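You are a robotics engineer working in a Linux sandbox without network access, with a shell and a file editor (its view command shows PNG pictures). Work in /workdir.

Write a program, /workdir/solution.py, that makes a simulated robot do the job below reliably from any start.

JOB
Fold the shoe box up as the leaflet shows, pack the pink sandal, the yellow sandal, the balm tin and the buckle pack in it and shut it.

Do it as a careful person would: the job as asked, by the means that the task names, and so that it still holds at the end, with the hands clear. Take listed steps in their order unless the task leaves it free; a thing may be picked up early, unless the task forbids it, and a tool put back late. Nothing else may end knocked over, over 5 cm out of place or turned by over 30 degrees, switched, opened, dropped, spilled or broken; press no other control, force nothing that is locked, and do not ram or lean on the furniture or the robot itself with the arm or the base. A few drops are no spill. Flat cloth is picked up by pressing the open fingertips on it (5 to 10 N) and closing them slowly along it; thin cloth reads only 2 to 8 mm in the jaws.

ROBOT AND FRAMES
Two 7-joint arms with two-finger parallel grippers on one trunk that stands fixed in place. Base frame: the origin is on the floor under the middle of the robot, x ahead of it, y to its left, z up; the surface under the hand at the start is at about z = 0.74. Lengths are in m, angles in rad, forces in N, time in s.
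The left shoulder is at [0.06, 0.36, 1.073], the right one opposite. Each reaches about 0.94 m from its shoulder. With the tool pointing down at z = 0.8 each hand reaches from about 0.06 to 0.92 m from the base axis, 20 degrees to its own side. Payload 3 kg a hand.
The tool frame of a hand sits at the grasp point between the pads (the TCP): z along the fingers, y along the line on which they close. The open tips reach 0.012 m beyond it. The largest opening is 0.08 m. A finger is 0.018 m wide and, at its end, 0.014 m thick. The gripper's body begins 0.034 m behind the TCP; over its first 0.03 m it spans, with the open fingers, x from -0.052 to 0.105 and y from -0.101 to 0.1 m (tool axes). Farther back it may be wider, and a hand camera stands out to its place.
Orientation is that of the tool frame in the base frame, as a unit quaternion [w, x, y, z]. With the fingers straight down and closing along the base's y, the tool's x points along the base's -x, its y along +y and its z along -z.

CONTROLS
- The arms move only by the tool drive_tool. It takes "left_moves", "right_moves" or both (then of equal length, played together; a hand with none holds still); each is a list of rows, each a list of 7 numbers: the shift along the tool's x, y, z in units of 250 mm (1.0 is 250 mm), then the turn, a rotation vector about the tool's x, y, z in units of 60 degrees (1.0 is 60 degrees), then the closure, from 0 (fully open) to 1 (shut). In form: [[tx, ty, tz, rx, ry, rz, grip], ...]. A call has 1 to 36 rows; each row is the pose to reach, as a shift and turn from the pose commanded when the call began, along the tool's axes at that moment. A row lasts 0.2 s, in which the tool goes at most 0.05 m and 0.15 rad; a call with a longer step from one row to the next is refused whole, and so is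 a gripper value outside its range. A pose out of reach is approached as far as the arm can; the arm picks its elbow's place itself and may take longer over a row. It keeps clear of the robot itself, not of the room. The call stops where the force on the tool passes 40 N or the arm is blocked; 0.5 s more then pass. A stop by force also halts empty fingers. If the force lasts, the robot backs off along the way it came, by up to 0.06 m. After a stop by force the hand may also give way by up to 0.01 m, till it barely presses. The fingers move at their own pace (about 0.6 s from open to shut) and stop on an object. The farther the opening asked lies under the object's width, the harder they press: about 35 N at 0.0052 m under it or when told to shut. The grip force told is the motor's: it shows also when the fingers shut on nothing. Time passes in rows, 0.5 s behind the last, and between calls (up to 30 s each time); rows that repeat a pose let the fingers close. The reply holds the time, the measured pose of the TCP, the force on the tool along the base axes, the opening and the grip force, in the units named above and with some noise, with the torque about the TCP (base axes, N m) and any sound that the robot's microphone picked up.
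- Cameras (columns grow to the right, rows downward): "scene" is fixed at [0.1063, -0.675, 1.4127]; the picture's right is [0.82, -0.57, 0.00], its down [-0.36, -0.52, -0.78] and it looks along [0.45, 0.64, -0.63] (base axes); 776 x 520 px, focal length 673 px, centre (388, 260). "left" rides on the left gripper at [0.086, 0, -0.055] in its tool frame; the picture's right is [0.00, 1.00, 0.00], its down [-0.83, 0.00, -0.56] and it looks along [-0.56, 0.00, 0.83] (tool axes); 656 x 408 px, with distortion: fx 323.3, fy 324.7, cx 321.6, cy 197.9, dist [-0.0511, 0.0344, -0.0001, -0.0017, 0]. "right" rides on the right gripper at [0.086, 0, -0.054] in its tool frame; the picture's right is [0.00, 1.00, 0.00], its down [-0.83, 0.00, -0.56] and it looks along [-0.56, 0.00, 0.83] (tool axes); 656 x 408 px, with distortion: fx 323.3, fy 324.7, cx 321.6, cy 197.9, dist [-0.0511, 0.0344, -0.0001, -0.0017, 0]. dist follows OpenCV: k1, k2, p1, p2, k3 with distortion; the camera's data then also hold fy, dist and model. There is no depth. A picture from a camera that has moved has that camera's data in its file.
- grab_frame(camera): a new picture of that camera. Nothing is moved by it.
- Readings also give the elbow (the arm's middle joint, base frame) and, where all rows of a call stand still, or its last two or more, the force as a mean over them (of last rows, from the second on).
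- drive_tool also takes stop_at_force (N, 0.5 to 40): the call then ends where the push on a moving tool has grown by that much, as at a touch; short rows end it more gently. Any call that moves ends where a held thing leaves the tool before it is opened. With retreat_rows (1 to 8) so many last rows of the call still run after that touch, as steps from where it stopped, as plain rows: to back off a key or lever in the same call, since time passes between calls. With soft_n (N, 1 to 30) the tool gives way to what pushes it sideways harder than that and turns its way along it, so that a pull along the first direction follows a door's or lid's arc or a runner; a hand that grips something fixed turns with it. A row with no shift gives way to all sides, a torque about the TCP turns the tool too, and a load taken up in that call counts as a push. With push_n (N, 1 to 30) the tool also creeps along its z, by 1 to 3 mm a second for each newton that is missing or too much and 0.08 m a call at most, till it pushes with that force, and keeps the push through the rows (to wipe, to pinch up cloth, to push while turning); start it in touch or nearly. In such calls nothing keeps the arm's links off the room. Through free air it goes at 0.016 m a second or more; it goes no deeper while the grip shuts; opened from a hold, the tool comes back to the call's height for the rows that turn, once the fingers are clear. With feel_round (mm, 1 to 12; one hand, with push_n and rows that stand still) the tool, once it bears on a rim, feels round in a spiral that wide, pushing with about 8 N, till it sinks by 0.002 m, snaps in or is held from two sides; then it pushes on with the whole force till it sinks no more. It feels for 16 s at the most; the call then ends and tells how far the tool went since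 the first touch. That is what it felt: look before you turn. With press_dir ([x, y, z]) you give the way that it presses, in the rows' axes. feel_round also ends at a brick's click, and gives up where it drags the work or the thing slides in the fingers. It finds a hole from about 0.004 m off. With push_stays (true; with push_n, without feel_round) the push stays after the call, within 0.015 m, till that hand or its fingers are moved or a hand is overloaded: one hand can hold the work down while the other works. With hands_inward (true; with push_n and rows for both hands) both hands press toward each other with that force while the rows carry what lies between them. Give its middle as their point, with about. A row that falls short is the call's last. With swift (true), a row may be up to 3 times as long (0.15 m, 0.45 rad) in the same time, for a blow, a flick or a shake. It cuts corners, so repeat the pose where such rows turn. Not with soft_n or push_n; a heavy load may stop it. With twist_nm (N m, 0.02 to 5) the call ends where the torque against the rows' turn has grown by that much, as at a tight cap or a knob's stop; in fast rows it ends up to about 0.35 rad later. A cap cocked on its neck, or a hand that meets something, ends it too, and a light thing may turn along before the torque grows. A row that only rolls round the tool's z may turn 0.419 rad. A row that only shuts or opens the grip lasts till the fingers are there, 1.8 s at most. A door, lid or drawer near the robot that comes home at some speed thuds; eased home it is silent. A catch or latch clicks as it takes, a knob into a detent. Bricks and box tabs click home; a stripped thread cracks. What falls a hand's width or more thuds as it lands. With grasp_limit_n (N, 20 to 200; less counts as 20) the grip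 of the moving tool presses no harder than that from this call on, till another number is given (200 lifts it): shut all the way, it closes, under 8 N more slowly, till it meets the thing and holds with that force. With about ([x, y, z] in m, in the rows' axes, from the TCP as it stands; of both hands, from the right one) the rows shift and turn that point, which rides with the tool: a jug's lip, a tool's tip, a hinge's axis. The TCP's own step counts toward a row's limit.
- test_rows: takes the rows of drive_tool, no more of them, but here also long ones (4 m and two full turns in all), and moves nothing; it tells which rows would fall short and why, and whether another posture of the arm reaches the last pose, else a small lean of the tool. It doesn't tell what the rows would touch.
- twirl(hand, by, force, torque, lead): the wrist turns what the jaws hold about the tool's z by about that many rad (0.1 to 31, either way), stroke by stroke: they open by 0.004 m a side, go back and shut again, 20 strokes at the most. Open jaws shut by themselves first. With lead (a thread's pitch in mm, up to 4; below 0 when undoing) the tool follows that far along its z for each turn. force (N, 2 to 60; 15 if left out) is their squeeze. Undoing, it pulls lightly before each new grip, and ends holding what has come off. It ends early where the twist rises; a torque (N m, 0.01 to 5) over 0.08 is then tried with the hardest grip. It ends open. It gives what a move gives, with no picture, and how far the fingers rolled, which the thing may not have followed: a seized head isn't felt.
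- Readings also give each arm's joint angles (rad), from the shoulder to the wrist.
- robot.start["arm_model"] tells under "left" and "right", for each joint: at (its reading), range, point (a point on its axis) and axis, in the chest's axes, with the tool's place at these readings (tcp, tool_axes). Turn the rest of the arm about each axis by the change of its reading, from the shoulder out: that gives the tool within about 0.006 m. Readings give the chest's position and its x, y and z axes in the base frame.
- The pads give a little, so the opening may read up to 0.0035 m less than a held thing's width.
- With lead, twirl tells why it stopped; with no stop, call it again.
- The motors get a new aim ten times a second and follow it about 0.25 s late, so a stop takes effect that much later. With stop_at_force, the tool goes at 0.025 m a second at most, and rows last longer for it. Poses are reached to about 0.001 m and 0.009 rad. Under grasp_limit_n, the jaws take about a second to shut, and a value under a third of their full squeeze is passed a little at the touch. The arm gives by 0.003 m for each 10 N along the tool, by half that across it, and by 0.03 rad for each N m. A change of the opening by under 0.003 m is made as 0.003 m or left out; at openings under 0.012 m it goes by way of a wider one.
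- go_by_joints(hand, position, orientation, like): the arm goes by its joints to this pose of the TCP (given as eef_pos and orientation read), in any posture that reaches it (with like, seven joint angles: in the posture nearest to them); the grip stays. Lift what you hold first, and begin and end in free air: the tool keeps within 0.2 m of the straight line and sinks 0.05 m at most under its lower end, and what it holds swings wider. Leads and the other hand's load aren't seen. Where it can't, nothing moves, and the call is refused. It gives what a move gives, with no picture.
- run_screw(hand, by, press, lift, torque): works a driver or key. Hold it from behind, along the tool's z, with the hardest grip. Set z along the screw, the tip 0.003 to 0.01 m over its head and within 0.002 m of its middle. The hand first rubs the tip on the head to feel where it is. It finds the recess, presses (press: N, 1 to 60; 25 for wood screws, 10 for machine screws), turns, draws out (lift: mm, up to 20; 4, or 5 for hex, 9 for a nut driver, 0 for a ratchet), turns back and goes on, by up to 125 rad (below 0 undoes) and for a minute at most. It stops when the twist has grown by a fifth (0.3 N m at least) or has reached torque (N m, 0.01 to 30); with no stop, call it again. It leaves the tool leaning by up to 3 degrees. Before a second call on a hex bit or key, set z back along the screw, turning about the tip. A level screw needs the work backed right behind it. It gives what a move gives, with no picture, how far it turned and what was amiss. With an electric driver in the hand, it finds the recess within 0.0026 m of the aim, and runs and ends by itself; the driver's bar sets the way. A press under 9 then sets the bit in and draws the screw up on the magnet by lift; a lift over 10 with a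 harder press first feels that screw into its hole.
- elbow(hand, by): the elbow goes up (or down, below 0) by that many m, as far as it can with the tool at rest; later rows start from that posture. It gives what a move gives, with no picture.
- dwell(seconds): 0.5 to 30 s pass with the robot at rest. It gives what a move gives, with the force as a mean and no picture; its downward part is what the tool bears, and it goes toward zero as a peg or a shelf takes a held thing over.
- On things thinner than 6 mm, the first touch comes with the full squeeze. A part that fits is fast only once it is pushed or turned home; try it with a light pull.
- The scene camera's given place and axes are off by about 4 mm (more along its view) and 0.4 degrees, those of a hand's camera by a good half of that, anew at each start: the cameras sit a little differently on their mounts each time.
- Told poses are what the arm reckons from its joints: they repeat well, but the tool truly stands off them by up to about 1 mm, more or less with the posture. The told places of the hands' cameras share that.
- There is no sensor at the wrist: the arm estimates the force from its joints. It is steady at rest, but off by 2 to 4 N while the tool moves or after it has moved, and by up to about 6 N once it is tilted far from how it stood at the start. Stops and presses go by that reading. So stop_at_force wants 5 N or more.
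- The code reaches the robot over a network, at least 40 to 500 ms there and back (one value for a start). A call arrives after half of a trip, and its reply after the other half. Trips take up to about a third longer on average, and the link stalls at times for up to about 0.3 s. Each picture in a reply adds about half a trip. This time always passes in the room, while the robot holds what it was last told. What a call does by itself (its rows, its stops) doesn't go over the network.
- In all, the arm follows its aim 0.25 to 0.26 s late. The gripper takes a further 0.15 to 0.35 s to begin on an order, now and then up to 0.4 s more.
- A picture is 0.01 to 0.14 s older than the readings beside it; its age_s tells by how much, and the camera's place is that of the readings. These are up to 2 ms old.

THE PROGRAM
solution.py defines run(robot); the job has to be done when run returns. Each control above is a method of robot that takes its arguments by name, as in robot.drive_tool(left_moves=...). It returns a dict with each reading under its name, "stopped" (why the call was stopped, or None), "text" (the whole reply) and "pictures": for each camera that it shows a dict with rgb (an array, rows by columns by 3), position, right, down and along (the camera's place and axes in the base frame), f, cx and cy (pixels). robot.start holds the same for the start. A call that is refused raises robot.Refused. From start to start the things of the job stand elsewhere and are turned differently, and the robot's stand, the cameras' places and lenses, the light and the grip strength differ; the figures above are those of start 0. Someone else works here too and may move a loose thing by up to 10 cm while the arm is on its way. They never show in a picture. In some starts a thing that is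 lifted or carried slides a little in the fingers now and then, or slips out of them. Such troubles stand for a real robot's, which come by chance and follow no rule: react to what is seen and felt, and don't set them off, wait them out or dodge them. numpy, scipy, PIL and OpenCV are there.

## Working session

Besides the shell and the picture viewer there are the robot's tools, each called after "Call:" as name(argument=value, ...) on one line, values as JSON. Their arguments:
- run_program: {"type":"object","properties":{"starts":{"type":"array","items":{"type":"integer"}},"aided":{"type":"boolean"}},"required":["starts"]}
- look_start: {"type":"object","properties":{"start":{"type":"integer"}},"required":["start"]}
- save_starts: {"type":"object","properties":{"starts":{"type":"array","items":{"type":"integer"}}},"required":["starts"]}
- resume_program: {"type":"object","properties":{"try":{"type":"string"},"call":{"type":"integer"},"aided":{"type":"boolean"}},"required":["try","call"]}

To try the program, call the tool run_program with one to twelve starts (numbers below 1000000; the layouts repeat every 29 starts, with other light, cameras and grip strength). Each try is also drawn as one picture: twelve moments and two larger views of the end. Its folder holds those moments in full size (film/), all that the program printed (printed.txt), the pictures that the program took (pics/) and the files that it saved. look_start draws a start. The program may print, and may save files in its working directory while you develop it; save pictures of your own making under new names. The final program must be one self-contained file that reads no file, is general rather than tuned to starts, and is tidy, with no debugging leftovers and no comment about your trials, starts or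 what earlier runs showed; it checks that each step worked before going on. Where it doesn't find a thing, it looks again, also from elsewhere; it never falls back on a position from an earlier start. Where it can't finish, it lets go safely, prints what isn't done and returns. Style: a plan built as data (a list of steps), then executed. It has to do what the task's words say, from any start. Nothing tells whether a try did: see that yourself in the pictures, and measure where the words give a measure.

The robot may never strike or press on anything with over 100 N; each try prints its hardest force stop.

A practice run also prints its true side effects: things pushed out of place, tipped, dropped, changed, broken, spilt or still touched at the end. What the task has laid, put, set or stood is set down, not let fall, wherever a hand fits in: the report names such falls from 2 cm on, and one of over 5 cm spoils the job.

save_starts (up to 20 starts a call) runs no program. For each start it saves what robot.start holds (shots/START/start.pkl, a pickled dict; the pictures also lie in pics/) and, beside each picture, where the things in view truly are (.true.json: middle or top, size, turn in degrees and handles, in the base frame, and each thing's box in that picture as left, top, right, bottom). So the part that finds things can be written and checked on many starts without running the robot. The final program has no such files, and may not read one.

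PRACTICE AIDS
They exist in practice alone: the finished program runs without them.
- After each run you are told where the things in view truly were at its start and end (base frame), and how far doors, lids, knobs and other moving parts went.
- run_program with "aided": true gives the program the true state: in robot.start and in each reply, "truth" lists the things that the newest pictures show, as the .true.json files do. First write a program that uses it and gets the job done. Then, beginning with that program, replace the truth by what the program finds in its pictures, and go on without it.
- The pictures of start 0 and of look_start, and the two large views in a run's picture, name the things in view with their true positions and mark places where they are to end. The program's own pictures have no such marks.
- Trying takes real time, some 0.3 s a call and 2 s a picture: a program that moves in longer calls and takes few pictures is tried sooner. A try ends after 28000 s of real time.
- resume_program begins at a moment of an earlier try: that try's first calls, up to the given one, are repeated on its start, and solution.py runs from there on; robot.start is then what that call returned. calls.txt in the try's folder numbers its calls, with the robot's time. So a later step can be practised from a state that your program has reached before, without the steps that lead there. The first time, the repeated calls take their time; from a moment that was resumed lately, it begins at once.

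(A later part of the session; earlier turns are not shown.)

```bash
cd /workdir && grep -v "every row is in reach" runs/067_start13/reach.txt | cut -c1-260
```

```text
(365, 20, 0) | 3 prise up the near side | left hand would fall short: row 9, 10, 11, 12, 13, 14, 15, 16, 17, 18, 19, 22, 23, 24, 25, 26, 27, 28, 29, 30, 31, 32 (row 9: the arm would meet the other arm; short by 0.068 m and 0.017 rad; another posture of the arm
(365, 20, 0) | 12 stand the front wall up | left hand would fall short: row 26 (row 26: the arm would meet the other arm; short by 0.028 m and 0.0 rad; another posture of the arm reaches the last pose)
(365, 20, 0) | 15 prise up the near wing | left hand would fall short: row 35 (row 35: the arm would meet the other arm; short by 0.084 m and 0.0 rad; another posture of the arm reaches the last pose) // right hand would fall short: row 10, 11, 12, 13, 14, 15,
(365, 20, 0) | 16 fold the near wing | right hand would fall short: row 7, 8, 9, 10, 11, 12, 13, 14, 15, 16, 17, 18, 19, 20, 21, 22 (row 7: joint 4 at its end (1 is at the shoulder); short by 0.046 m and 0.017 rad; another posture of the arm reaches the last p
(365, 80, 0) | 3 prise up the near side | left hand would fall short: row 11, 12, 13, 14, 15, 16, 17, 18, 24, 25, 26, 27, 30 (row 11: the arm would meet the other arm; short by 0.006 m and 0.0 rad; another posture of the arm reaches the last pose)
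(365, 80, 0) | 11 set the sides upright | right hand would fall short: row 18, 19, 23, 24 (row 18: the arm would meet the other arm; short by 0.011 m and 0.0 rad; another posture of the arm reaches the last pose)
(365, 80, 0) | 12 stand the front wall up | left hand would fall short: row 26 (row 26: the arm would meet the other arm; short by 0.013 m and 0.0 rad; another posture of the arm reaches the last pose)
(365, 80, 0) | 15 prise up the near wing | right hand would fall short: row 12, 13, 14, 15, 16, 17, 18, 25, 26, 27, 28, 29, 30 (row 12: the arm would meet the other arm; short by 0.032 m and 0.0 rad; another posture of the arm reaches the last pose)
(365, 80, 0) | 16 fold the near wing | right hand would fall short: row 9, 10, 11, 12, 13, 14, 15, 16, 17, 18, 19, 20 (row 9: the arm would meet the other arm; short by 0.053 m and 0.0 rad; another posture of the arm reaches the last pose)
(365, 140, 0) | 3 prise up the near side | left hand would fall short: row 9, 10, 11, 12, 13, 14, 15, 16, 17, 18, 19, 22, 23, 24, 25, 26, 27, 28, 29, 30, 31, 32 (row 9: joint 4 at its end (1 is at the shoulder); short by 0.067 m and 0.035 rad; another posture 
(365, 140, 0) | 6 stand the near side up | left hand would fall short: row 16 (row 16: the arm would meet the other arm; short by 0.015 m and 0.0 rad; another posture of the arm reaches the last pose)
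(365, 140, 0) | 7 fold the near front ear in | left hand would fall short: row 8, 9, 10, 11 (row 8: joint 4 at its end (1 is at the shoulder); short by 0.051 m and 0.0 rad; another posture of the arm reaches the last pose)
(365, 140, 0) | 11 set the sides upright | right hand would fall short: row 11 (row 11: the arm would meet the other arm; short by 0.004 m and 0.0 rad; another posture of the arm reaches the last pose)
(365, 140, 0) | 15 prise up the near wing | right hand would fall short: row 10, 11, 12, 13, 14, 15, 16, 17, 18, 19, 23, 24, 25, 26, 27, 28, 29, 30, 31, 32 (row 10: the arm would meet the other arm; short by 0.013 m and 0.0 rad; another posture of the arm reac
(365, 140, 0) | 16 fold the near wing | right hand would fall short: row 7, 8, 9, 10, 11, 12, 13, 14, 15, 16, 17, 18, 19, 20, 21, 22 (row 7: the arm would meet the other arm; short by 0.013 m and 0.0 rad; another posture of the arm reaches the last pose)
(400, 20, 0) | 3 prise up the near side | left hand would fall short: row 9, 10, 11, 12, 13, 14, 15, 16, 17, 18, 19, 22, 23, 24, 25, 26, 27, 28, 29, 30, 31, 32 (row 9: the arm would meet the other arm; short by 0.053 m and 0.017 rad; another posture of the arm
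(400, 20, 0) | 12 stand the front wall up | left hand would fall short: row 26 (row 26: the arm would meet the other arm; short by 0.022 m and 0.0 rad; another posture of the arm reaches the last pose)
(400, 20, 0) | 15 prise up the near wing | right hand would fall short: row 10, 11, 12, 13, 14, 15, 16, 17, 18, 19, 20, 21, 22, 23, 24, 25, 26, 27, 28, 29, 30, 31, 32, 33, 34, 35 (row 10: the arm would meet the other arm; short by 0.008 m and 0.0 rad; another 
(400, 20, 0) | 16 fold the near wing | right hand would fall short: row 7, 8, 9, 10, 11, 12, 13, 14, 15, 16, 17, 18, 19, 20, 21, 22, 23, 24 (row 7: the arm would meet the other arm; short by 0.008 m and 0.0 rad; another posture of the arm reaches the last pose
(400, 80, 0) | 11 set the sides upright | right hand would fall short: row 18, 19, 20, 21, 22, 23, 24 (row 18: the arm would meet the other arm; short by 0.011 m and 0.0 rad; another posture of the arm reaches the last pose)
(400, 140, 0) | 3 prise up the near side | left hand would fall short: row 11, 12, 13, 14, 15, 16, 17, 18, 24, 25, 26, 27, 28, 29 (row 11: the arm would meet the other arm; short by 0.049 m and 0.0 rad; another posture of the arm reaches the last pose)
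(400, 140, 0) | 11 set the sides upright | right hand would fall short: row 18, 19, 20, 21, 22, 23, 24 (row 18: the arm would meet the other arm; short by 0.015 m and 0.0 rad; another posture of the arm reaches the last pose)
(400, 140, 0) | 15 prise up the near wing | right hand would fall short: row 10, 11, 12, 13, 14, 15, 16, 17, 18, 19, 23, 24, 25, 26, 27, 28, 29, 30, 31, 32 (row 10: the arm would meet the other arm; short by 0.008 m and 0.0 rad; another posture of the arm reac
(400, 140, 0) | 16 fold the near wing | right hand would fall short: row 7, 8, 9, 10, 11, 12, 13, 14, 15, 16, 17, 18, 19, 20, 21, 22 (row 7: the arm would meet the other arm; short by 0.009 m and 0.0 rad; another posture of the arm reaches the last pose)
(440, 20, 0) | 3 prise up the near side | left hand would fall short: row 9, 10, 11, 12, 13, 14, 15, 16, 17, 18, 22, 23, 24, 25, 26, 27, 28, 29, 30, 31 (row 9: the arm would meet the other arm; short by 0.038 m and 0.017 rad; another posture of the arm reaches
(440, 20, 0) | 12 stand the front wall up | left hand would fall short: row 26 (row 26: the arm would meet the other arm; short by 0.013 m and 0.0 rad; another posture of the arm reaches the last pose)
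(440, 20, 0) | 15 prise up the near wing | right hand would fall short: row 19, 25 (row 19: joint 4 at its end (1 is at the shoulder); short by 0.045 m and 0.0 rad; another posture of the arm reaches the last pose)
(440, 20, 0) | 16 fold the near wing | right hand would fall short: row 13 (row 13: the arm would meet the other arm; short by 0.007 m and 0.0 rad; another posture of the arm reaches the last pose)
(440, 80, 0) | 11 set the sides upright | right hand would fall short: row 18, 19, 20, 21, 22, 23, 24 (row 18: the arm would meet the other arm; short by 0.006 m and 0.0 rad; another posture of the arm reaches the last pose)
(440, 140, 0) | 11 set the sides upright | right hand would fall short: row 18, 19, 20, 21, 22, 23, 24 (row 18: the arm would meet the other arm; short by 0.012 m and 0.0 rad; another posture of the arm reaches the last pose)
(440, 140, 0) | 15 prise up the near wing | right hand would fall short: row 10, 14, 15, 16, 17, 19, 23, 29, 31, 32, 33 (row 10: the arm would meet the other arm; short by 0.006 m and 0.0 rad; another posture of the arm reaches the last pose)
(440, 140, 0) | 16 fold the near wing | right hand would fall short: row 7, 8, 9, 10, 11, 12, 13, 14, 15, 16, 17, 18, 19, 20, 21, 22 (row 7: the arm would meet the other arm; short by 0.006 m and 0.0 rad; another posture of the arm reaches the last pose)
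(650, 20, 0) | 3 prise up the near side | left hand would fall short: row 9, 10, 11, 12, 13, 14, 15, 16, 17, 18, 22, 23, 24, 25, 26, 27, 28, 29, 30, 31 (row 9: the arm would meet the other arm; short by 0.017 m and 0.0 rad; another posture of the arm reaches t
(650, 80, 0) | 11 set the sides upright | right hand would fall short: row 8, 9, 10, 12, 13, 14 (row 8: the arm is stretched; short by 0.013 m and 0.0 rad; another posture of the arm reaches the last pose)
(650, 140, 0) | 11 set the sides upright | right hand would fall short: row 8, 9, 10, 11, 12, 13, 14 (row 8: the arm is stretched; short by 0.053 m and 0.0 rad; another posture of the arm reaches the last pose)
```

```bash
cd /workdir && cat src/a_head.py src/b_view.py src/c_box.py
```

```text
"""Folds the shoe box from its flat blank, packs four things in it and shuts it.

Lengths are in mm and angles in degrees.  The room frame is the robot's base frame with its origin raised to the
table top.  The box frame has its origin under the middle of the box's floor, u pointing away from the robot and
v toward the front wall, which lies to the robot's left.
"""
from dataclasses import dataclass, replace

import cv2
import numpy as np
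from scipy.optimize import least_squares
from scipy.spatial.transform import Rotation

TABLE_HEIGHT = 740.0
HANDS = ('left', 'right')


class Trouble(Exception):
    """A step did not work."""


def vec(*values):
    return np.array(values, float)


def sin(degrees):
    return np.sin(np.radians(degrees))


def cos(degrees):
    return np.cos(np.radians(degrees))


def wrap(degrees, period=360):
    return (degrees + period / 2) % period - period / 2


def turn_about(axis, degrees):
    return cv2.Rodrigues(np.asarray(axis, float) * np.radians(degrees))[0]


X, Y, Z = np.eye(3)


def rx(degrees):
    return turn_about(X, degrees)


def ry(degrees):
    return turn_about(Y, degrees)


def rz(degrees):
    return turn_about(Z, degrees)


def placed(pose, points):
    """Takes points (2D or 3D) from the frame that stands at pose = (x, y, yaw) into the room."""
    points = np.asarray(points, float)
    size = points.shape[-1]
    return points @ rz(pose[2])[:size, :size].T + vec(pose[0], pose[1], 0)[:size]


def seen_from(pose, points):
    """The inverse of placed."""
    points = np.asarray(points, float)
    size = points.shape[-1]
    return (points - vec(pose[0], pose[1], 0)[:size]) @ rz(pose[2])[:size, :size]


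def rectangle(x0, x1, y0, y1):
    return vec((x0, y0), (x1, y0), (x1, y1), (x0, y1))


def descend(cost, start, steps, halvings):
    """Pattern search; returns the best values and their cost."""
    best, steps = np.array(start, float), np.array(steps, float)
    lowest = cost(best)
    for _ in range(halvings):
        improved = True
        while improved:
            improved = False
            for step in np.vstack([np.diag(steps), -np.diag(steps)]):
                value = cost(best + step)
                if value < lowest:
                    best, lowest, improved = best + step, value, True
        steps /= 2
    return best, lowest


# ---------------------------------------------------------------------------------------------------- pictures

class Chart:
    """A square grid laid over a part of the room's ground plan."""

    def __init__(self, x0, x1, y0, y1, cell):
        self.corner, self.cell = vec(x0, y0), cell
        self.points = np.dstack(np.meshgrid(np.arange(x0, x1, cell), np.arange(y0, y1, cell)))
        self.shape = self.points.shape[:2]

    @classmethod
    def around(cls, centre, radius, cell):
        return cls(centre[0] - radius, centre[0] + radius, centre[1] - radius, centre[1] + radius, cell)

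    def cells(self, points):
        return ((np.asarray(points)[..., :2] - self.corner) / self.cell).astype(np.float32)

    def paint(self, polygons, margin=0):
        mask = np.zeros(self.shape, np.uint8)
        for polygon in polygons:
            cv2.fillPoly(mask, [np.round(self.cells(polygon) * 16).astype(np.int32)], 1, shift=4)
        return self.distance(mask) <= margin if margin else mask > 0

    def distance(self, mask):
        """How far each cell lies from the mask."""
        return cv2.distanceTransform((mask == 0).astype(np.uint8), cv2.DIST_L2, 5) * self.cell

    def read(self, layer, points):
        return sample(layer, self.cells(points))


def sample(image, pixels):
    """The image's values at an array of (column, row); zero outside it."""
    flat = pixels.reshape(-1, pixels.shape[-2], 2).astype(np.float32)
    values = cv2.remap(np.asarray(image, np.float32), flat, None, cv2.INTER_LINEAR)
    return values.reshape(pixels.shape[:-1] + image.shape[2:])


@dataclass
class Camera:
    """What has been learnt of a camera: its error on the mount (shift, turn) and the table's tint in it."""
    mount: np.ndarray
    tint: np.ndarray = None


class View:
    """One picture of a hand camera, with its colours told relative to the table's."""

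    def __init__(self, camera, picture):
        self.camera = camera
        self.told_place = np.array(picture['position']) * 1000 - TABLE_HEIGHT * Z
        self.told_axes = np.array([picture['right'], picture['down'], picture['along']])
        self.focus = vec(picture['f'], picture['fy'])
        self.centre = vec(picture['cx'], picture['cy'])
        self.distortion = picture['dist']
        rgb = cv2.GaussianBlur(picture['rgb'].astype(np.float32), (0, 0), 0.8)
        self.light = np.log(rgb.mean(2) + 4)
        self.green_over_red = rgb[..., 1] - rgb[..., 0]
        tint = np.log((rgb[..., [0, 2]] + 4) / (rgb[..., [1]] + 4))
        if camera.tint is None:
            warm = (tint[..., 0] > -0.1) & (tint[..., 0] - tint[..., 1] > 0.15) & (rgb[..., 1] > 60)
            camera.tint = np.median(tint[warm], axis=0)
        red, blue = np.moveaxis(tint - camera.tint, 2, 0)
        self.teal = red < -0.35
        self.table = (np.hypot(red, blue) < 0.09) & (blue < 0.06) & (rgb[..., 1] > 25)
        self.colours = {
            'pink': np.clip(np.minimum(red / 0.25, blue / 0.15), 0, 1),
            'yellow': np.clip((-blue - 0.2 - 1.5 * np.maximum(red, 0)) / 0.3, 0, 1),
            'white': np.clip(blue / 0.16, -0.5, 1) * (red > -0.17) * (red < 0.2) * (rgb[..., 1] > 20),
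        }

    def frame(self):
        shift, turn = np.split(self.camera.mount, 2)
        return self.told_place + shift @ self.told_axes, turn_about(turn, 1) @ self.told_axes

    def project(self, points):
        """Pixels of points in the room; points that are out of sight go far off the picture."""
        place, axes = self.frame()
        local = (points - place) @ axes.T
        x, y = np.moveaxis(local[..., :2] / np.maximum(local[..., 2:], 1), -1, 0)
        k1, k2, p1, p2, k3 = self.distortion
        r2 = np.minimum(x * x + y * y, 2.5)
        radial = 1 + r2 * (k1 + r2 * (k2 + r2 * k3))
        bent = np.stack([x * radial + 2 * p1 * x * y + p2 * (r2 + 2 * x * x),
                         y * radial + 2 * p2 * x * y + p1 * (r2 + 2 * y * y)], -1)
        return np.where((r2 < 2.5)[..., None], bent * self.focus + self.centre, -1000)

    def charted(self, layer, chart, height=0):
        """A layer of the picture, laid out on the chart as if all it shows lay at this height."""
        return sample(layer, self.project(np.dstack([chart.points, np.full(chart.shape, height)])))

    def shadow(self, points, height=0):
        """The places at this height that lie in line with the points and the camera."""
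        place = self.frame()[0]
        stretch = (place[2] - height) / np.maximum(place[2] - points[..., 2:], 15)
        return place[:2] + (points[..., :2] - place[:2]) * stretch


# ---------------------------------------------------------------------------------------------------- the box

HALF_CARD = 1.5
FAR, NEAR = 1, -1


@dataclass
class Panel:
    """A piece of the blank, in the flat blank's (u, v)."""
    parent: str
    outward: np.ndarray     # from its crease toward its free edge
    crease: float           # the crease's distance from the box's middle
    outline: np.ndarray
    cuts: list              # the outline's sides that are cut edges


def blank_panels():
    def mirrored(half):
        return half + [(-u, v) for u, v in reversed(half)]

    panels = {
        'floor': Panel(None, Z, 0, rectangle(-106.5, 106.5, -81.5, 81.5), []),
        'front wall': Panel('floor', Y, 81.5, rectangle(-107.4, 107.4, 81.5, 130.5), [1, 3]),
        'wall top': Panel('front wall', Y, 130.5, rectangle(-104, 104, 130.5, 137.3), []),
        'inner wall': Panel('wall top', Y, 137.3, vec(*mirrored(
            [(104, 137.3), (101, 185), (77, 185), (75, 188), (43, 188), (41, 185)])), [0, 1, 3, 5, 7, 9, 10]),
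        'back wall': Panel('floor', -Y, 81.5, rectangle(-106, 106, -130.7, -81.5), [1, 3]),
        'lid': Panel('back wall', -Y, 130.7, rectangle(-102, 102, -283.7, -130.7), []),
        'flap': Panel('lid', -Y, 283.7, vec(*mirrored([(97.3, -283.7), (85.7, -324.4)])), [0, 1, 2]),
    }
    for end, name in ((FAR, 'far'), (NEAR, 'near')):
        flip = vec(end, 1)
        panels[f'{name} side'] = Panel('floor', end * X, 106.5, flip * rectangle(106.5, 155.7, -78.5, 78.5), [1])
        panels[f'{name} front ear'] = Panel(f'{name} side', Y, 78.5, flip * vec(
            (110, 78.5), (153.7, 78.5), (153.7, 119), (143.3, 138.7), (110, 138.7)), [1, 2, 3])
        panels[f'{name} back ear'] = Panel(f'{name} side', -Y, 78.5, flip * vec(
            (110, -78.5), (153.7, -78.5), (153.7, -116), (143, -134.6), (110, -134.6)), [1, 2, 3])
        panels[f'{name} wing'] = Panel('lid', end * X, 102, flip * vec(
            (102, -135.5), (109.5, -138), (119, -144), (130.5, -157.5), (143.2, -181), (143.2, -261), (102, -277.4)),
            [1, 2, 3, 4, 5])
    return panels


PANELS = blank_panels()


def edge_marks():
    """Points along the blank's cut edges and creases: panel, crease ('' at a cut), place, direction, outward normal."""
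    marks = []

    def along_edge(panel, crease, a, b, outward):
        length = np.linalg.norm(b - a)
        for s in np.linspace(3, length - 3, max(2, int(length / 4))):
            marks.append((panel, crease, (*(a + s * (b - a) / length), HALF_CARD), (*(b - a) / length, 0), outward))

    for name, panel in PANELS.items():
        sense = np.sign(cv2.contourArea(panel.outline.astype(np.float32), oriented=True))
        for side in panel.cuts:
            a, b = np.roll(panel.outline, -side, axis=0)[:2]
            along_edge(name, '', a, b, sense * vec(b[1] - a[1], a[0] - b[0], 0) / np.linalg.norm(b - a))
        if panel.parent:
            a, b = panel.outline[np.abs(panel.outline @ panel.outward[:2] - panel.crease) < 0.1]
            for owner, outward in ((name, -panel.outward), (panel.parent, panel.outward)):
                along_edge(owner, name, a + outward[:2], b + outward[:2], outward)
    return [np.array(column) for column in zip(*marks)]


MARK_PANEL, MARK_CREASE, MARK_PLACE, MARK_ALONG, MARK_OUT = edge_marks()
MARKS_OF = {name: np.flatnonzero(MARK_PANEL == name) for name in PANELS}


class Box:
    """Where the box stands and how far each of its creases is folded."""

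    def __init__(self, pose, angles=None):
        self.pose = np.array(pose, float)
        self.angles = dict(angles or dict.fromkeys(PANELS, 0.0))

    def varied(self, names, values):
        """A copy with the pose and the named creases' angles taken from values."""
        return Box(values[:3], self.angles | dict(zip(names, values[3:])))

    def values(self, names):
        return np.r_[self.pose, [self.angles[name] for name in names]]

    def frames(self):
        """For each panel the turn and shift that take its flat coordinates into the room."""
        frames = {None: (rz(self.pose[2]), vec(*self.pose[:2], 0))}
        for name, panel in PANELS.items():
            turn, shift = frames[panel.parent]
            if self.angles[name]:
                fold = turn_about((panel.outward[1], -panel.outward[0], 0), self.angles[name])
                pivot = panel.outward * panel.crease + HALF_CARD * Z
                turn, shift = turn @ fold, shift + turn @ (pivot - fold @ pivot)
            frames[name] = turn, shift
        del frames[None]
        return frames

    def polygons(self):
        return [PANELS[name].outline @ turn[:, :2].T + HALF_CARD * turn[:, 2] + shift
                for name, (turn, shift) in self.frames().items()]

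    def marks(self, eye, offsets=0):
        """The edge marks in the room, each on that face of the card which looks toward the eye."""
        flat = MARK_PLACE + offsets
        points = np.empty_like(flat)
        for name, (turn, shift) in self.frames().items():
            facing = np.sign((eye - shift) @ turn[:, 2] - HALF_CARD)
            points[MARKS_OF[name]] = (flat[MARKS_OF[name]] + facing * HALF_CARD * Z) @ turn.T + shift
        return points

    def hides(self, eye, points):
        """Which of the points some panel hides from the eye."""
        hidden = np.zeros(len(points), bool)
        for name, (turn, shift) in self.frames().items():
            start, ends = (eye - shift) @ turn - HALF_CARD * Z, (points - shift) @ turn - HALF_CARD * Z
            behind = np.flatnonzero(ends[:, 2] * np.sign(start[2]) < -0.5)
            crossings = ends[behind] + (start - ends[behind]) * (ends[behind, 2:] / (ends[behind, 2:] - start[2]))
            outline = PANELS[name].outline.astype(np.float32)
            hidden[behind] |= np.array([cv2.pointPolygonTest(outline, (u, v), True) > -2 for u, v, _ in crossings], bool)
        return hidden


class Silhouette:
    """Compares the card seen in some views with the outline that a guess of the box would have in them."""

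    def __init__(self, views, chart, leaflet_x=np.inf):
        self.chart, self.layers = chart, []
        for view in views:
            eye = view.frame()[0]
            nearness = eye[2] ** 2 / (eye[2] ** 2 + ((chart.points - eye[:2]) ** 2).sum(2))
            teal = view.charted(view.teal, chart) * nearness * (chart.points[..., 0] < leaflet_x)
            table = view.charted(view.table, chart) * nearness
            self.layers.append((view, teal.sum(), table - teal))

    def mismatch(self, box):
        """The area in which guess and pictures disagree, as a share of the card that is seen."""
        polygons = box.polygons()
        wrong = sum(seen + layer[self.chart.paint([view.shadow(polygon) for polygon in polygons])].sum()
                    for view, seen, layer in self.layers)
        return wrong / (1 + sum(seen for _, seen, _ in self.layers))

    def fit(self, box, names, step):
        values, _ = descend(lambda values: self.mismatch(box.varied(names, values)), box.values(names),
                            [step, step, step / 4] + [8] * len(names), int(np.log2(step)) + 1)
        return box.varied(names, values)

    def scan(self, box, name):
        """The best angle of one crease over its whole range; a tie goes to the angle expected."""
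        guesses = [box.varied([name], [*box.pose, angle]) for angle in range(-40 if 'ear' in name else 0, 140, 5)]
        return min(guesses, key=lambda guess: self.mismatch(guess) + 2e-5 * abs(guess.angles[name] - box.angles[name]))


def find_edges(view, box, reach):
    """Where the card's colour ends, within reach (pixels) of each visible mark: marks, pixels and normals."""
    eye = view.frame()[0]
    points = box.marks(eye)
    pixels = view.project(points)
    along = view.project(box.marks(eye, MARK_ALONG)) - pixels
    normals = along[:, ::-1] * (1, -1) / (np.linalg.norm(along, axis=1, keepdims=True) + 1e-9)
    spread = ((view.project(box.marks(eye, MARK_OUT)) - pixels) * normals).sum(1)
    normals *= np.sign(spread)[:, None]
    steps = np.arange(-reach - 2, reach + 2.1, 0.5)
    lines = pixels[:, None] + steps[:, None] * normals[:, None]
    colour, teal = sample(view.green_over_red, lines), sample(view.teal, lines)
    inside = sample(np.ones_like(view.light), lines).min(1) > 0.99
    drop = (colour[:, :-4] - colour[:, 4:]) / (np.abs(colour[:, :-4]) + 25)
    slope = (colour[:, :-4] - colour[:, 4:]) * (teal[:, :-4] > 0.5) * (drop > 0.2)
    best = (slope * np.exp(-0.5 * (steps[2:-2] / reach) ** 2))[:, 1:-1].argmax(1) + 1
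    before, peak, after = (np.take_along_axis(colour[:, :-4] - colour[:, 4:], best[:, None] + k, 1)[:, 0] for k in (-1, 0, 1))
    offset = steps[2:-2][best] + 0.25 * np.clip((after - before) / np.maximum(2 * peak - before - after, 1e-3), -2, 2)
    found = inside & (slope[np.arange(len(best)), best] > 0) & (np.abs(spread) > 0.2)
    found &= np.isin(MARK_CREASE, [''] + [name for name, angle in box.angles.items() if angle > 45])
    found &= ~box.hides(eye, points) & ~box.hides(eye, box.marks(eye, -3 * MARK_OUT))
    return np.flatnonzero(found), (pixels + offset[:, None] * normals)[found], normals[found]


def fit_edges(views, box, names=(), cameras=()):
    """Fits the pose, the named creases and the cameras' mounts to the card's cut edges; counts the marks met."""
    start = np.r_[box.values(names), *(camera.mount for camera in cameras)]
    prior = np.r_[box.values(names), np.zeros(6 * len(cameras))]
    doubt = np.r_[5, 5, 2, [4] * len(names), [0.7, 0.7, 0.7, 0.08, 0.08, 0.08] * len(cameras)]

    def adopt(values):
        for k, camera in enumerate(cameras):
            camera.mount = values[3 + len(names) + 6 * k:][:6].copy()
        return box.varied(names, values)

    def misses(values):
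        guess = adopt(values)
        return [((view.project(guess.marks(view.frame()[0])[marks]) - pixels) * normals).sum(1)
                for view, (marks, pixels, normals) in zip(views, edges)]

    def residuals(values):
        miss = np.concatenate(misses(values))
        return np.r_[np.sign(miss) * softness * np.sqrt(np.log1p((miss / softness) ** 2)), (values - prior) / doubt]

    for reach, softness in ((10, 3.0), (5, 1.2), (3, 0.6)):
        edges = [find_edges(view, adopt(start), reach) for view in views]
        start = least_squares(residuals, start, x_scale=doubt, max_nfev=8).x
    met = np.concatenate([marks[np.abs(miss) < 1.5] for (marks, _, _), miss in zip(edges, misses(start))])
    return adopt(start), met


def find_blank(views):
    """The flat blank, looked for all over the table; None if there is too little card in sight."""
    chart = Chart(100, 1000, -650, 650, 4)
    teal = np.max([view.charted(view.teal, chart) for view in views], axis=0) > 0.5
    count, labels, stats, _ = cv2.connectedComponentsWithStats(teal.astype(np.uint8))
    if count < 2 or stats[1:, cv2.CC_STAT_AREA].max() * chart.cell ** 2 < 70000:
        return None
    middle = chart.points[labels == 1 + stats[1:, cv2.CC_STAT_AREA].argmax()].mean(0)
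    silhouette = Silhouette(views, chart)
    guesses = [Box((*placed((*middle, yaw), (0, 60)), yaw)) for yaw in range(-180, 180, 15)]
    fits = [silhouette.fit(guess, [], 8) for guess in sorted(guesses, key=silhouette.mismatch)[:4]]
    return fit_edges(views, min(fits, key=silhouette.mismatch))[0]


def track_box(views, box, moved, leaflet_x):
    """Follows the box into new views, in which the creases named in moved may stand at any angle."""
    silhouette = Silhouette(views, Chart.around(placed(box.pose, (0, -60)), 450, 3), leaflet_x)
    box = silhouette.fit(box, [], 16)
    for _ in range(2 if moved else 0):
        for name in moved:
            box = silhouette.scan(box, name)
        box = silhouette.fit(box, moved, 4)
    box, met = fit_edges(views, box, [name for name in PANELS if name in moved or box.angles[name]])
    return box, met, silhouette.mismatch(box)
```

```bash
cd /workdir && cat src/d_things.py src/e_arms.py src/f_job.py
```

```text
# ---------------------------------------------------------------------------------------------------- the things

@dataclass
class Shape:
    """How a thing looks, in its own frame: x along it, z up from the table."""
    colour: str
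    size: tuple         # length, width, height
    level: float        # the height at which most of its colour lies
    turns: int          # how many headings a search has to try
    patches: list       # polygons in space, each with its strength in the colour

    def footprint(self, pose):
        return placed(pose, rectangle(-0.5, 0.5, -0.5, 0.5) * self.size[:2])


def ribbon(points, across, strength=1.0):
    return [(vec(a, b, b + across, a + across), strength) for a, b in zip(points, points[1:])]


def sandal_shape(colour):
    half_turn = np.linspace(0, 180, 8)
    middle_strap = [vec(-7, -3 + 17.5 * cos(a), 8 + 25 * sin(a)) for a in half_turn]
    toe_strap = [vec(22, -1 + 21 * cos(a), 8 + 19 * sin(a)) for a in half_turn]
    patches = ribbon(middle_strap, 15 * X) + ribbon(toe_strap, 18 * X)
    for radius in (15, 17.5):
        heel = [vec(-43 - radius * sin(a), -3 + radius * cos(a), 28) for a in half_turn]
        patches += ribbon([heel[0] + 20 * X, *heel, heel[-1] + 20 * X], 11 * Z)
    for y in (13, -19):
        patches += ribbon([vec(-35, y, 8), vec(-35, y, 28)], 12 * X)
    sole = [(-61, -3), (-55, 9), (-42, 15), (-8, 14), (24, 22), (42, 20), (55, 11), (61, -1),
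            (55, -13), (42, -21), (22, -24), (-8, -21), (-42, -21), (-55, -15), (-61, -3)]
    rim = ribbon([vec(x, y, 4) for x, y in sole], 4 * Z, 0.5)
    return Shape(colour, (122, 48, 39), 25, 24, rim + patches)


def tin_shape():
    discs = [(vec(*[(radius * cos(a), radius * sin(a), 21) for a in range(0, 360, 15)]), strength)
             for radius, strength in ((23.5, 1.0), (20, 0.0))]
    return Shape('white', (48, 48, 21), 21, 1, discs)


def pack_shape():
    faces = [(rectangle(-25.5, 25.5, -16.5, 16.5), 1.0), (rectangle(-14.5, -3.5, 0, 12), 0.2), (rectangle(3.5, 14.5, 0, 12), 0.2)]
    return Shape('white', (52, 34, 22), 22, 24, [(np.c_[corners, [22] * 4], strength) for corners, strength in faces])


SHAPES = {'pink sandal': sandal_shape('pink'), 'yellow sandal': sandal_shape('yellow'),
          'balm tin': tin_shape(), 'buckle pack': pack_shape()}


def drawn(shape, pose, chart, view=None):
    """The shape's colour on a chart at its level, as the view would show it or as seen from straight above."""
    image = np.zeros(chart.shape, np.float32)
    corners = placed(pose, np.vstack([polygon for polygon, _ in shape.patches]))
    cells = np.round(chart.cells(view.shadow(corners, shape.level) if view else corners) * 16).astype(np.int32)
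    for polygon, strength in shape.patches:
        cv2.fillConvexPoly(image, cells[:len(polygon)], strength, shift=4)
        cells = cells[len(polygon):]
    return cv2.GaussianBlur(image, (0, 0), 1.5 / chart.cell)


def match(shape, view, pose):
    """Refines a thing's pose in a view; also gives the likeness, at most 1."""
    chart = Chart.around(pose, shape.size[0] * 0.5 + 35, 0.8)
    layer = cv2.GaussianBlur(view.charted(view.colours[shape.colour], chart, shape.level), (0, 0), 1)
    window = chart.paint([shape.footprint(pose)], 9 if shape.colour == 'white' else 30)
    seen = layer[window] - layer[window].mean()

    def unlikeness(values):
        expected = drawn(shape, values, chart, view)[window]
        expected -= expected.mean()
        return -(seen @ expected) / np.sqrt((seen @ seen + 0.002 * seen.size) * (expected @ expected) + 1e-9)

    pose, lowest = descend(unlikeness, pose, (3, 3, 6 * (shape.turns > 1)), 4)
    if shape.colour != 'white':
        return pose, -lowest
    distance = chart.distance(chart.paint([shape.footprint(pose)]))
    standing_free = view.charted(view.table | view.teal, chart, shape.level)[(distance > 8) & (distance < 22)].mean()
    return pose, -lowest * min(1, 0.2 + standing_free)


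def spot(shape, view, chart):
    """The likeliest pose of a thing within the chart, and its likeness."""
    layer = cv2.GaussianBlur(view.charted(view.colours[shape.colour], chart, shape.level), (0, 0), 1 / chart.cell)
    patch = Chart.around((0, 0), shape.size[0] * 0.55 + 6, chart.cell)
    area = patch.shape[0] * patch.shape[1]
    half = patch.cells((0, 0))
    mean, square = (cv2.matchTemplate(image, np.ones(patch.shape, np.float32), cv2.TM_CCORR) for image in (layer, layer ** 2))
    spread = np.sqrt(np.maximum(square - mean ** 2 / area, 0) + 0.002 * area)
    guesses = []
    for yaw in np.arange(shape.turns) * 360 / shape.turns:
        template = drawn(shape, (0, 0, yaw), patch)
        template -= template.mean()
        _, likeness, _, cell = cv2.minMaxLoc(cv2.matchTemplate(layer, template / np.linalg.norm(template), cv2.TM_CCORR) / spread)
        guesses.append((likeness, (*(chart.corner + (cell + half) * chart.cell), yaw)))
    return max((match(shape, view, pose) for _, pose in sorted(guesses)[-4:]), key=lambda found: found[1])


# ---------------------------------------------------------------------------------------------------- the table

ROOM = Chart(100, 1000, -700, 700, 2)
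REACH = 770
SHOULDER = {'left': vec(60, 360), 'right': vec(60, -360)}
KEEP_CLEAR = [rectangle(-182, 182, -285, 165), rectangle(-115, 115, -338, 200), rectangle(-40, 40, -450, 290)]
NEEDS_TABLE = vec((-170, 52), (-158, -248))
NEEDS_ROOM = vec((160, 150), (205, 90), (205, 40), (205, -10), (205, -60), (205, -110), (192, -215), (192, -280))


class Table:
    """The table top as a survey shows it: its near edge, what stands on it for good, and where it is bare."""

    def __init__(self, views, covered):
        x, y = np.moveaxis(ROOM.points, 2, 0)
        seen = np.max([view.charted(view.table, ROOM) for view in views], axis=0) > 0.5
        seen = cv2.morphologyEx(seen.astype(np.uint8), cv2.MORPH_CLOSE, np.ones((2, 2), np.uint8))
        seen = cv2.morphologyEx(seen, cv2.MORPH_OPEN, np.ones((5, 5), np.uint8)) > 0
        self.edge = np.percentile(x[0, seen[np.abs(y[:, 0]) < 450].argmax(1)], 30)
        ground = (seen | ROOM.paint(covered, 6)) & (x >= self.edge)
        fixed = (~ground & (x > self.edge + 10) & (y < 460)).astype(np.uint8)
        fixed = cv2.morphologyEx(fixed, cv2.MORPH_OPEN, np.ones((11, 11), np.uint8)) > 0
        self.room = ROOM.distance(fixed) - ROOM.distance(~fixed)
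        self.inland = ROOM.distance(fixed | (x < self.edge) | (~ground & (y >= 460)))
        self.leaflet_x = x[fixed & (x > self.edge + 250) & (np.abs(y) < 300)].min()

    def margin(self, pose):
        """The room to spare for the hands, between the table's edge and the leaflet, with the blank at this pose."""
        return min(placed(pose, NEEDS_TABLE)[:, 0].min() - self.edge, ROOM.read(self.room, placed(pose, NEEDS_ROOM)).min())

    def work_pose(self, obstacles):
        """The best pose of the blank for folding it, sparing the obstacles (polygons) where that costs little."""
        def merit(pose):
            in_the_way = sum(overlap(polygon, work_zone(pose)) for polygon in obstacles)
            return (min(self.margin(pose), 12) - 2 * in_the_way
                    - 0.05 * abs(pose[1] - 80) - 0.25 * abs(pose[2]) - 0.02 * abs(pose[0] - 500))

        return vec(*max(((x, y, yaw) for x in np.arange(self.edge + 160, self.edge + 290, 4)
                         for y in range(50, 111, 15) for yaw in range(-8, 9, 2)), key=merit))


def work_zone(pose):
    return [placed(pose, polygon) for polygon in KEEP_CLEAR]


def overlap(polygon, others):
    """Whether a convex polygon meets any of the other convex polygons."""
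    return any(cv2.intersectConvexConvex(np.float32(polygon), np.float32(other))[0] > 0 for other in others)


# ---------------------------------------------------------------------------------------------------- the arms

DOWN = np.diag([-1.0, 1.0, -1.0])                           # fingers down, closing along v, camera toward the robot
ACROSS = {'left': rz(-90) @ DOWN, 'right': rz(90) @ DOWN}   # fingers down, closing along u, camera on its own side
WIDE = 80.0             # the jaws' largest opening
TIP = 12.0              # from the grasp point to the finger's end
FINGER = 14.0           # a finger's thickness
HALF_FINGER = 9.0       # half a finger's width
ORIGIN = vec(0, 0, 0)


@dataclass(frozen=True)
class Pose:
    """A hand's grasp point, its turn and its opening."""
    place: np.ndarray
    turn: np.ndarray
    gap: float = WIDE

    @classmethod
    def with_point(cls, point, at, turn, gap):
        """The pose that puts a point of the hand (tool axes) at a place."""
        return cls(at - turn @ point, turn, gap)

    def shifted(self, x=0, y=0, z=0):
        return replace(self, place=self.place + (x, y, z))

    def at_height(self, z):
        return self.shifted(z=z - self.place[2])

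    def opened(self, gap):
        return replace(self, gap=gap)

    def within(self, frame):
        """This pose, given in the frame (x, y, yaw), as a pose in the room."""
        return Pose(placed(frame, self.place), rz(frame[2]) @ self.turn, self.gap)

    def turn_to(self, other):
        return Rotation.from_matrix(self.turn.T @ other.turn).as_rotvec(degrees=True)

    def toward(self, other, share):
        return Pose(self.place + share * (other.place - self.place), self.turn @ turn_about(self.turn_to(other), share),
                    self.gap + share * (other.gap - self.gap))


class Arms:
    """Drives the hands along lists of poses and keeps the last readings."""

    def __init__(self, robot):
        self.robot, self.reply, self.heard = robot, robot.start, ''
        self.aim = {hand: self.measured(hand) for hand in HANDS}

    def measured(self, hand):
        w, x, y, z = self.reply[f'{hand}_orientation']
        return Pose(np.array(self.reply[f'{hand}_eef_pos']) * 1000 - TABLE_HEIGHT * Z,
                    Rotation.from_quat([x, y, z, w]).as_matrix(), self.reply[f'{hand}_finger_gap'] * 1000)

    def force(self, hand):
        return np.array(self.reply[f'{hand}_force'])

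    def call(self, control, **arguments):
        try:
            self.reply = getattr(self.robot, control)(**arguments)
        except self.robot.Refused as refusal:
            raise Trouble(f'the robot refused a move: {refusal}') from refusal
        self.heard += ''.join(line for line in self.reply['text'].splitlines() if line.startswith('heard'))

    def wait(self, seconds):
        self.call('dwell', seconds=seconds)

    def rows_of(self, paths, step):
        """Cuts the paths, which are played together, into steps that fit in a row."""
        rows, last = [], {hand: self.aim[hand] for hand in paths}
        for k in range(max(map(len, paths.values()))):
            goal = {hand: path[min(k, len(path) - 1)] for hand, path in paths.items()}
            count = 1 + int(max(max(np.linalg.norm(goal[hand].place - last[hand].place) / step,
                                    np.linalg.norm(last[hand].turn_to(goal[hand])) / 7.5) for hand in paths) - 1e-6)
            rows += [{hand: last[hand].toward(goal[hand], (i + 1) / count) for hand in paths} for i in range(count)]
            last = goal
        return rows

    def attempt(self, paths, step=40, **options):
        """Drives along the paths; returns why the arms fell short of their end, or None."""
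        rows = self.rows_of(paths, step)
        for first in range(0, len(rows), 36):
            batch = rows[first:first + 36]
            moves = {f'{hand}_moves': [[*map(float, self.aim[hand].turn.T @ (row[hand].place - self.aim[hand].place) / 250),
                                        *map(float, self.aim[hand].turn_to(row[hand]) / 60),
                                        float(np.clip(1 - row[hand].gap / WIDE, 0, 1))] for row in batch] for hand in paths}
            self.call('drive_tool', **moves, **options)
            failure = self.reply['stopped'] or ('a pose is out of reach' if 'out of reach' in self.reply['text'] else None)
            for hand in paths:
                self.aim[hand] = batch[-1][hand]
                if failure:
                    self.aim[hand] = self.measured(hand).opened(self.aim[hand].gap)
                elif 'push_n' in options:
                    self.aim[hand] = replace(self.aim[hand], place=self.measured(hand).place)
            if failure:
                return failure
        return None

    def drive(self, paths, step=40, **options):
        failure = self.attempt(paths, step, **options)
        if failure:
            raise Trouble(failure)

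    def settle(self, hands):
        """In free air a hand stands where it is told to, which shows how far a press has shifted its aim."""
        for hand in hands:
            aim, measured = self.aim[hand], self.measured(hand)
            if np.linalg.norm(aim.place - measured.place) > 1.2:
                self.aim[hand] = replace(self.aim[hand], place=measured.place)
            if np.linalg.norm(aim.turn_to(measured)) > 0.7:
                self.aim[hand] = replace(self.aim[hand], turn=measured.turn)

    def lift(self, hands, height):
        low = [hand for hand in hands if self.aim[hand].place[2] < height - 5]
        if low:
            self.attempt({hand: [self.aim[hand].at_height(height)] for hand in low})
            self.settle(low)

    def travel(self, goals, height=110):
        """Takes hands to their goals through free air, at no less than this height."""
        self.lift(goals, height)
        paths = {}
        for hand, goal in goals.items():
            over = goal.at_height(max(goal.place[2], height))
            halfway = self.aim[hand].toward(over, 0.5)
            if np.linalg.norm(self.aim[hand].turn_to(over)) > 120:
                halfway = replace(halfway, turn=rz((wrist_yaw(hand, self.aim[hand]) + wrist_yaw(hand, over)) / 2) @ DOWN)
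            paths[hand] = [halfway, over, goal]
        self.drive(paths)
        self.settle(goals)


WRIST_MIDDLE = {'left': -60, 'right': 60}


def wrist_yaw(hand, pose):
    """The hand's turn about the vertical from DOWN, counted the way that its wrist can turn."""
    yaw = np.degrees(np.arctan2(-pose.turn[0, 1], pose.turn[1, 1]))
    return WRIST_MIDDLE[hand] + wrap(yaw - WRIST_MIDDLE[hand])


# ---------------------------------------------------------------------------------------------------- the job's state

LOOKOUT = {'left': Pose(vec(0, 160, 150), ACROSS['left']), 'right': Pose(vec(0, -280, 150), ACROSS['right'])}
SURVEY_ROUNDS = [[(410, 260, 390, 25), (500, 300, 340, 0)], [(450, 150, 420, 15), (560, 380, 380, 10)]]
LIKE_ENOUGH = 0.62


def check(condition, complaint):
    if not condition:
        raise Trouble(complaint)


@dataclass(frozen=True)
class Hold:
    """How one hand keeps the blank in place while the other folds: by pressing on it or by gripping its front wall."""
    hand: str
    pose: Pose
    grips: bool = False


ON_FLOOR = Hold('right', Pose(vec(0, -46, 18), rx(14) @ ACROSS['right'], 70))
BETWEEN_SIDES = Hold('right', Pose(vec(0, -62, 18), rx(20) @ DOWN, 0))
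ON_LID = Hold('right', Pose(vec(0, -195, 18), rx(8) @ ACROSS['right'], 70))
ON_LID_ROOT = Hold('left', Pose(vec(0, -152, 18), rx(-12) @ ACROSS['left'], 70))
ON_INNER_WALL = Hold('left', Pose(vec(0, 165, 18), rx(-8) @ ACROSS['left'], 70))
BY_FRONT_WALL = Hold('left', Pose(vec(0, 78, 30), DOWN, 40), grips=True)


class Job:
    """The robot and all that it knows of the scene."""

    def __init__(self, robot):
        self.robot, self.arms = robot, Arms(robot)
        self.cameras = {hand: Camera(np.zeros(6)) for hand in HANDS}
        self.box = self.table = self.work_pose = None
        self.things = {}        # the pose of each thing that lies on the table
        self.packed = []
        self.carried = None     # the hand that holds a thing
        self.surveys = 0

    def view(self, hand):
        return View(self.cameras[hand], self.robot.grab_frame(camera=hand)['pictures'][hand])

    def angle(self, name):
        return self.box.angles[name]

    def safe_height(self):
        """The height at which the fingers pass over the whole box."""
        return max(110, max(polygon[:, 2].max() for polygon in self.box.polygons()) + 40) if self.box else 300

    def attempt(self, hand, path, **options):
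        return self.arms.attempt({hand: [pose.within(self.box.pose) for pose in path]}, **options)

    def go(self, hand, path, **options):
        """Drives a hand along poses given in the box frame."""
        self.arms.drive({hand: [pose.within(self.box.pose) for pose in path]}, **options)

    def go_both(self, left, right, **options):
        self.arms.drive({hand: [pose.within(self.box.pose) for pose in path] for hand, path in zip(HANDS, (left, right))}, **options)

    def travel(self, **goals):
        height = self.safe_height()
        self.arms.travel({hand: goal.within(self.box.pose) for hand, goal in goals.items()}, height)

    def lookout(self, hand):
        return LOOKOUT[hand].at_height(max(LOOKOUT[hand].place[2], self.safe_height()))

    def survey_views(self):
        """Pictures of the whole table from high up, from other places at each call."""
        views = []
        for x, y, z, lean in SURVEY_ROUNDS[self.surveys % len(SURVEY_ROUNDS)]:
            self.arms.travel({hand: Pose(vec(x, side * y, z), ry(lean) @ DOWN) for hand, side in zip(HANDS, (1, -1))}, 340)
            views += [self.view(hand) for hand in HANDS]
        self.surveys += 1
        return views

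    def find_things(self, views, names):
        """Notes where the views show the named things; returns the names of those not seen."""
        missing = []
        for name in names:
            pose, likeness = max((spot(SHAPES[name], view, ROOM) for view in views), key=lambda found: found[1])
            if likeness > LIKE_ENOUGH:
                self.things[name] = pose
            else:
                missing.append(name)
        return missing

    def look(self, hands, *outcomes):
        """Brings the box's pose and angles up to date; each outcome gives likely angles for the creases just worked on."""
        views = [self.view(hand) for hand in hands]
        box, met, mismatch = min((track_box(views, Box(self.box.pose, self.box.angles | outcome), list(outcome), self.table.leaflet_x)
                                  for outcome in outcomes or [{}]), key=lambda fit: fit[2])
        check(len(met) > 40 and mismatch < 0.2, 'the box is not seen as it should be')
        self.box = box
        return views

    def look_from_lookout(self, hand, *outcomes):
        self.travel(**{hand: self.lookout(hand)})
        return self.look([hand], *outcomes)

    def hold(self, hold):
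        """Sends the other hand to its lookout, looks, and takes hold of the blank."""
        worker, = set(HANDS) - {hold.hand}
        self.travel(**{worker: self.lookout(worker), hold.hand: hold.pose.at_height(self.safe_height())})
        self.look([worker])
        if hold.grips:
            self.go(hold.hand, [hold.pose.shifted(z=50), hold.pose, hold.pose.opened(0)])
            check(5 < self.arms.measured(hold.hand).gap < 14, 'the front wall is not in the jaws')
        else:
            self.go(hold.hand, [hold.pose.shifted(z=z) for z in (72, 17, 4, 1, 0, -1, -2, -3, -4)])
            self.go(hold.hand, [hold.pose.shifted(z=-4)] * 6, push_n=22, push_stays=True)

    def let_go(self, hold):
        if hold.grips:
            self.go(hold.hand, [hold.pose.opened(30)] * 3)
        self.arms.lift([hold.hand], 110)

    def withdraw(self):
        """Sets down what is carried, opens the jaws and takes both hands straight up and aside."""
        arms = self.arms
        if self.carried:
            arms.attempt({self.carried: [arms.aim[self.carried].at_height(TIP)]}, stop_at_force=6)
            self.carried = None
        for hand in HANDS:
            gap = arms.measured(hand).gap
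            if gap > 2 and arms.aim[hand].gap < gap - 2:
                arms.attempt({hand: [arms.aim[hand].opened(min(WIDE, gap + 12))] * 3})
            arms.lift([hand], self.safe_height())
        if self.box:
            self.travel(**{hand: self.lookout(hand) for hand in HANDS})


# ---------------------------------------------------------------------------------------------------- getting ready

def survey(job):
    """Finds the blank, the things and the free part of the table, and calibrates the hand cameras on the blank."""
    views = job.survey_views()
    job.box = find_blank(views)
    check(job.box, 'the blank is not in sight')
    job.arms.travel({hand: LOOKOUT[hand].at_height(190).within(job.box.pose) for hand in HANDS}, 190)
    close = [job.view(hand) for hand in HANDS]
    job.box, _ = fit_edges(views + close, job.box, cameras=list(job.cameras.values()))
    check(all(len(fit_edges([view], job.box)[1]) > 150 for view in close), 'the blank has moved between the pictures')
    missing = job.find_things(views, SHAPES)
    check(not missing, f'not found: {", ".join(missing)}')
    footprints = [SHAPES[name].footprint(pose) for name, pose in job.things.items()]
    job.table = Table(views, job.box.polygons() + footprints)
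    job.work_pose = job.table.work_pose(footprints)
```

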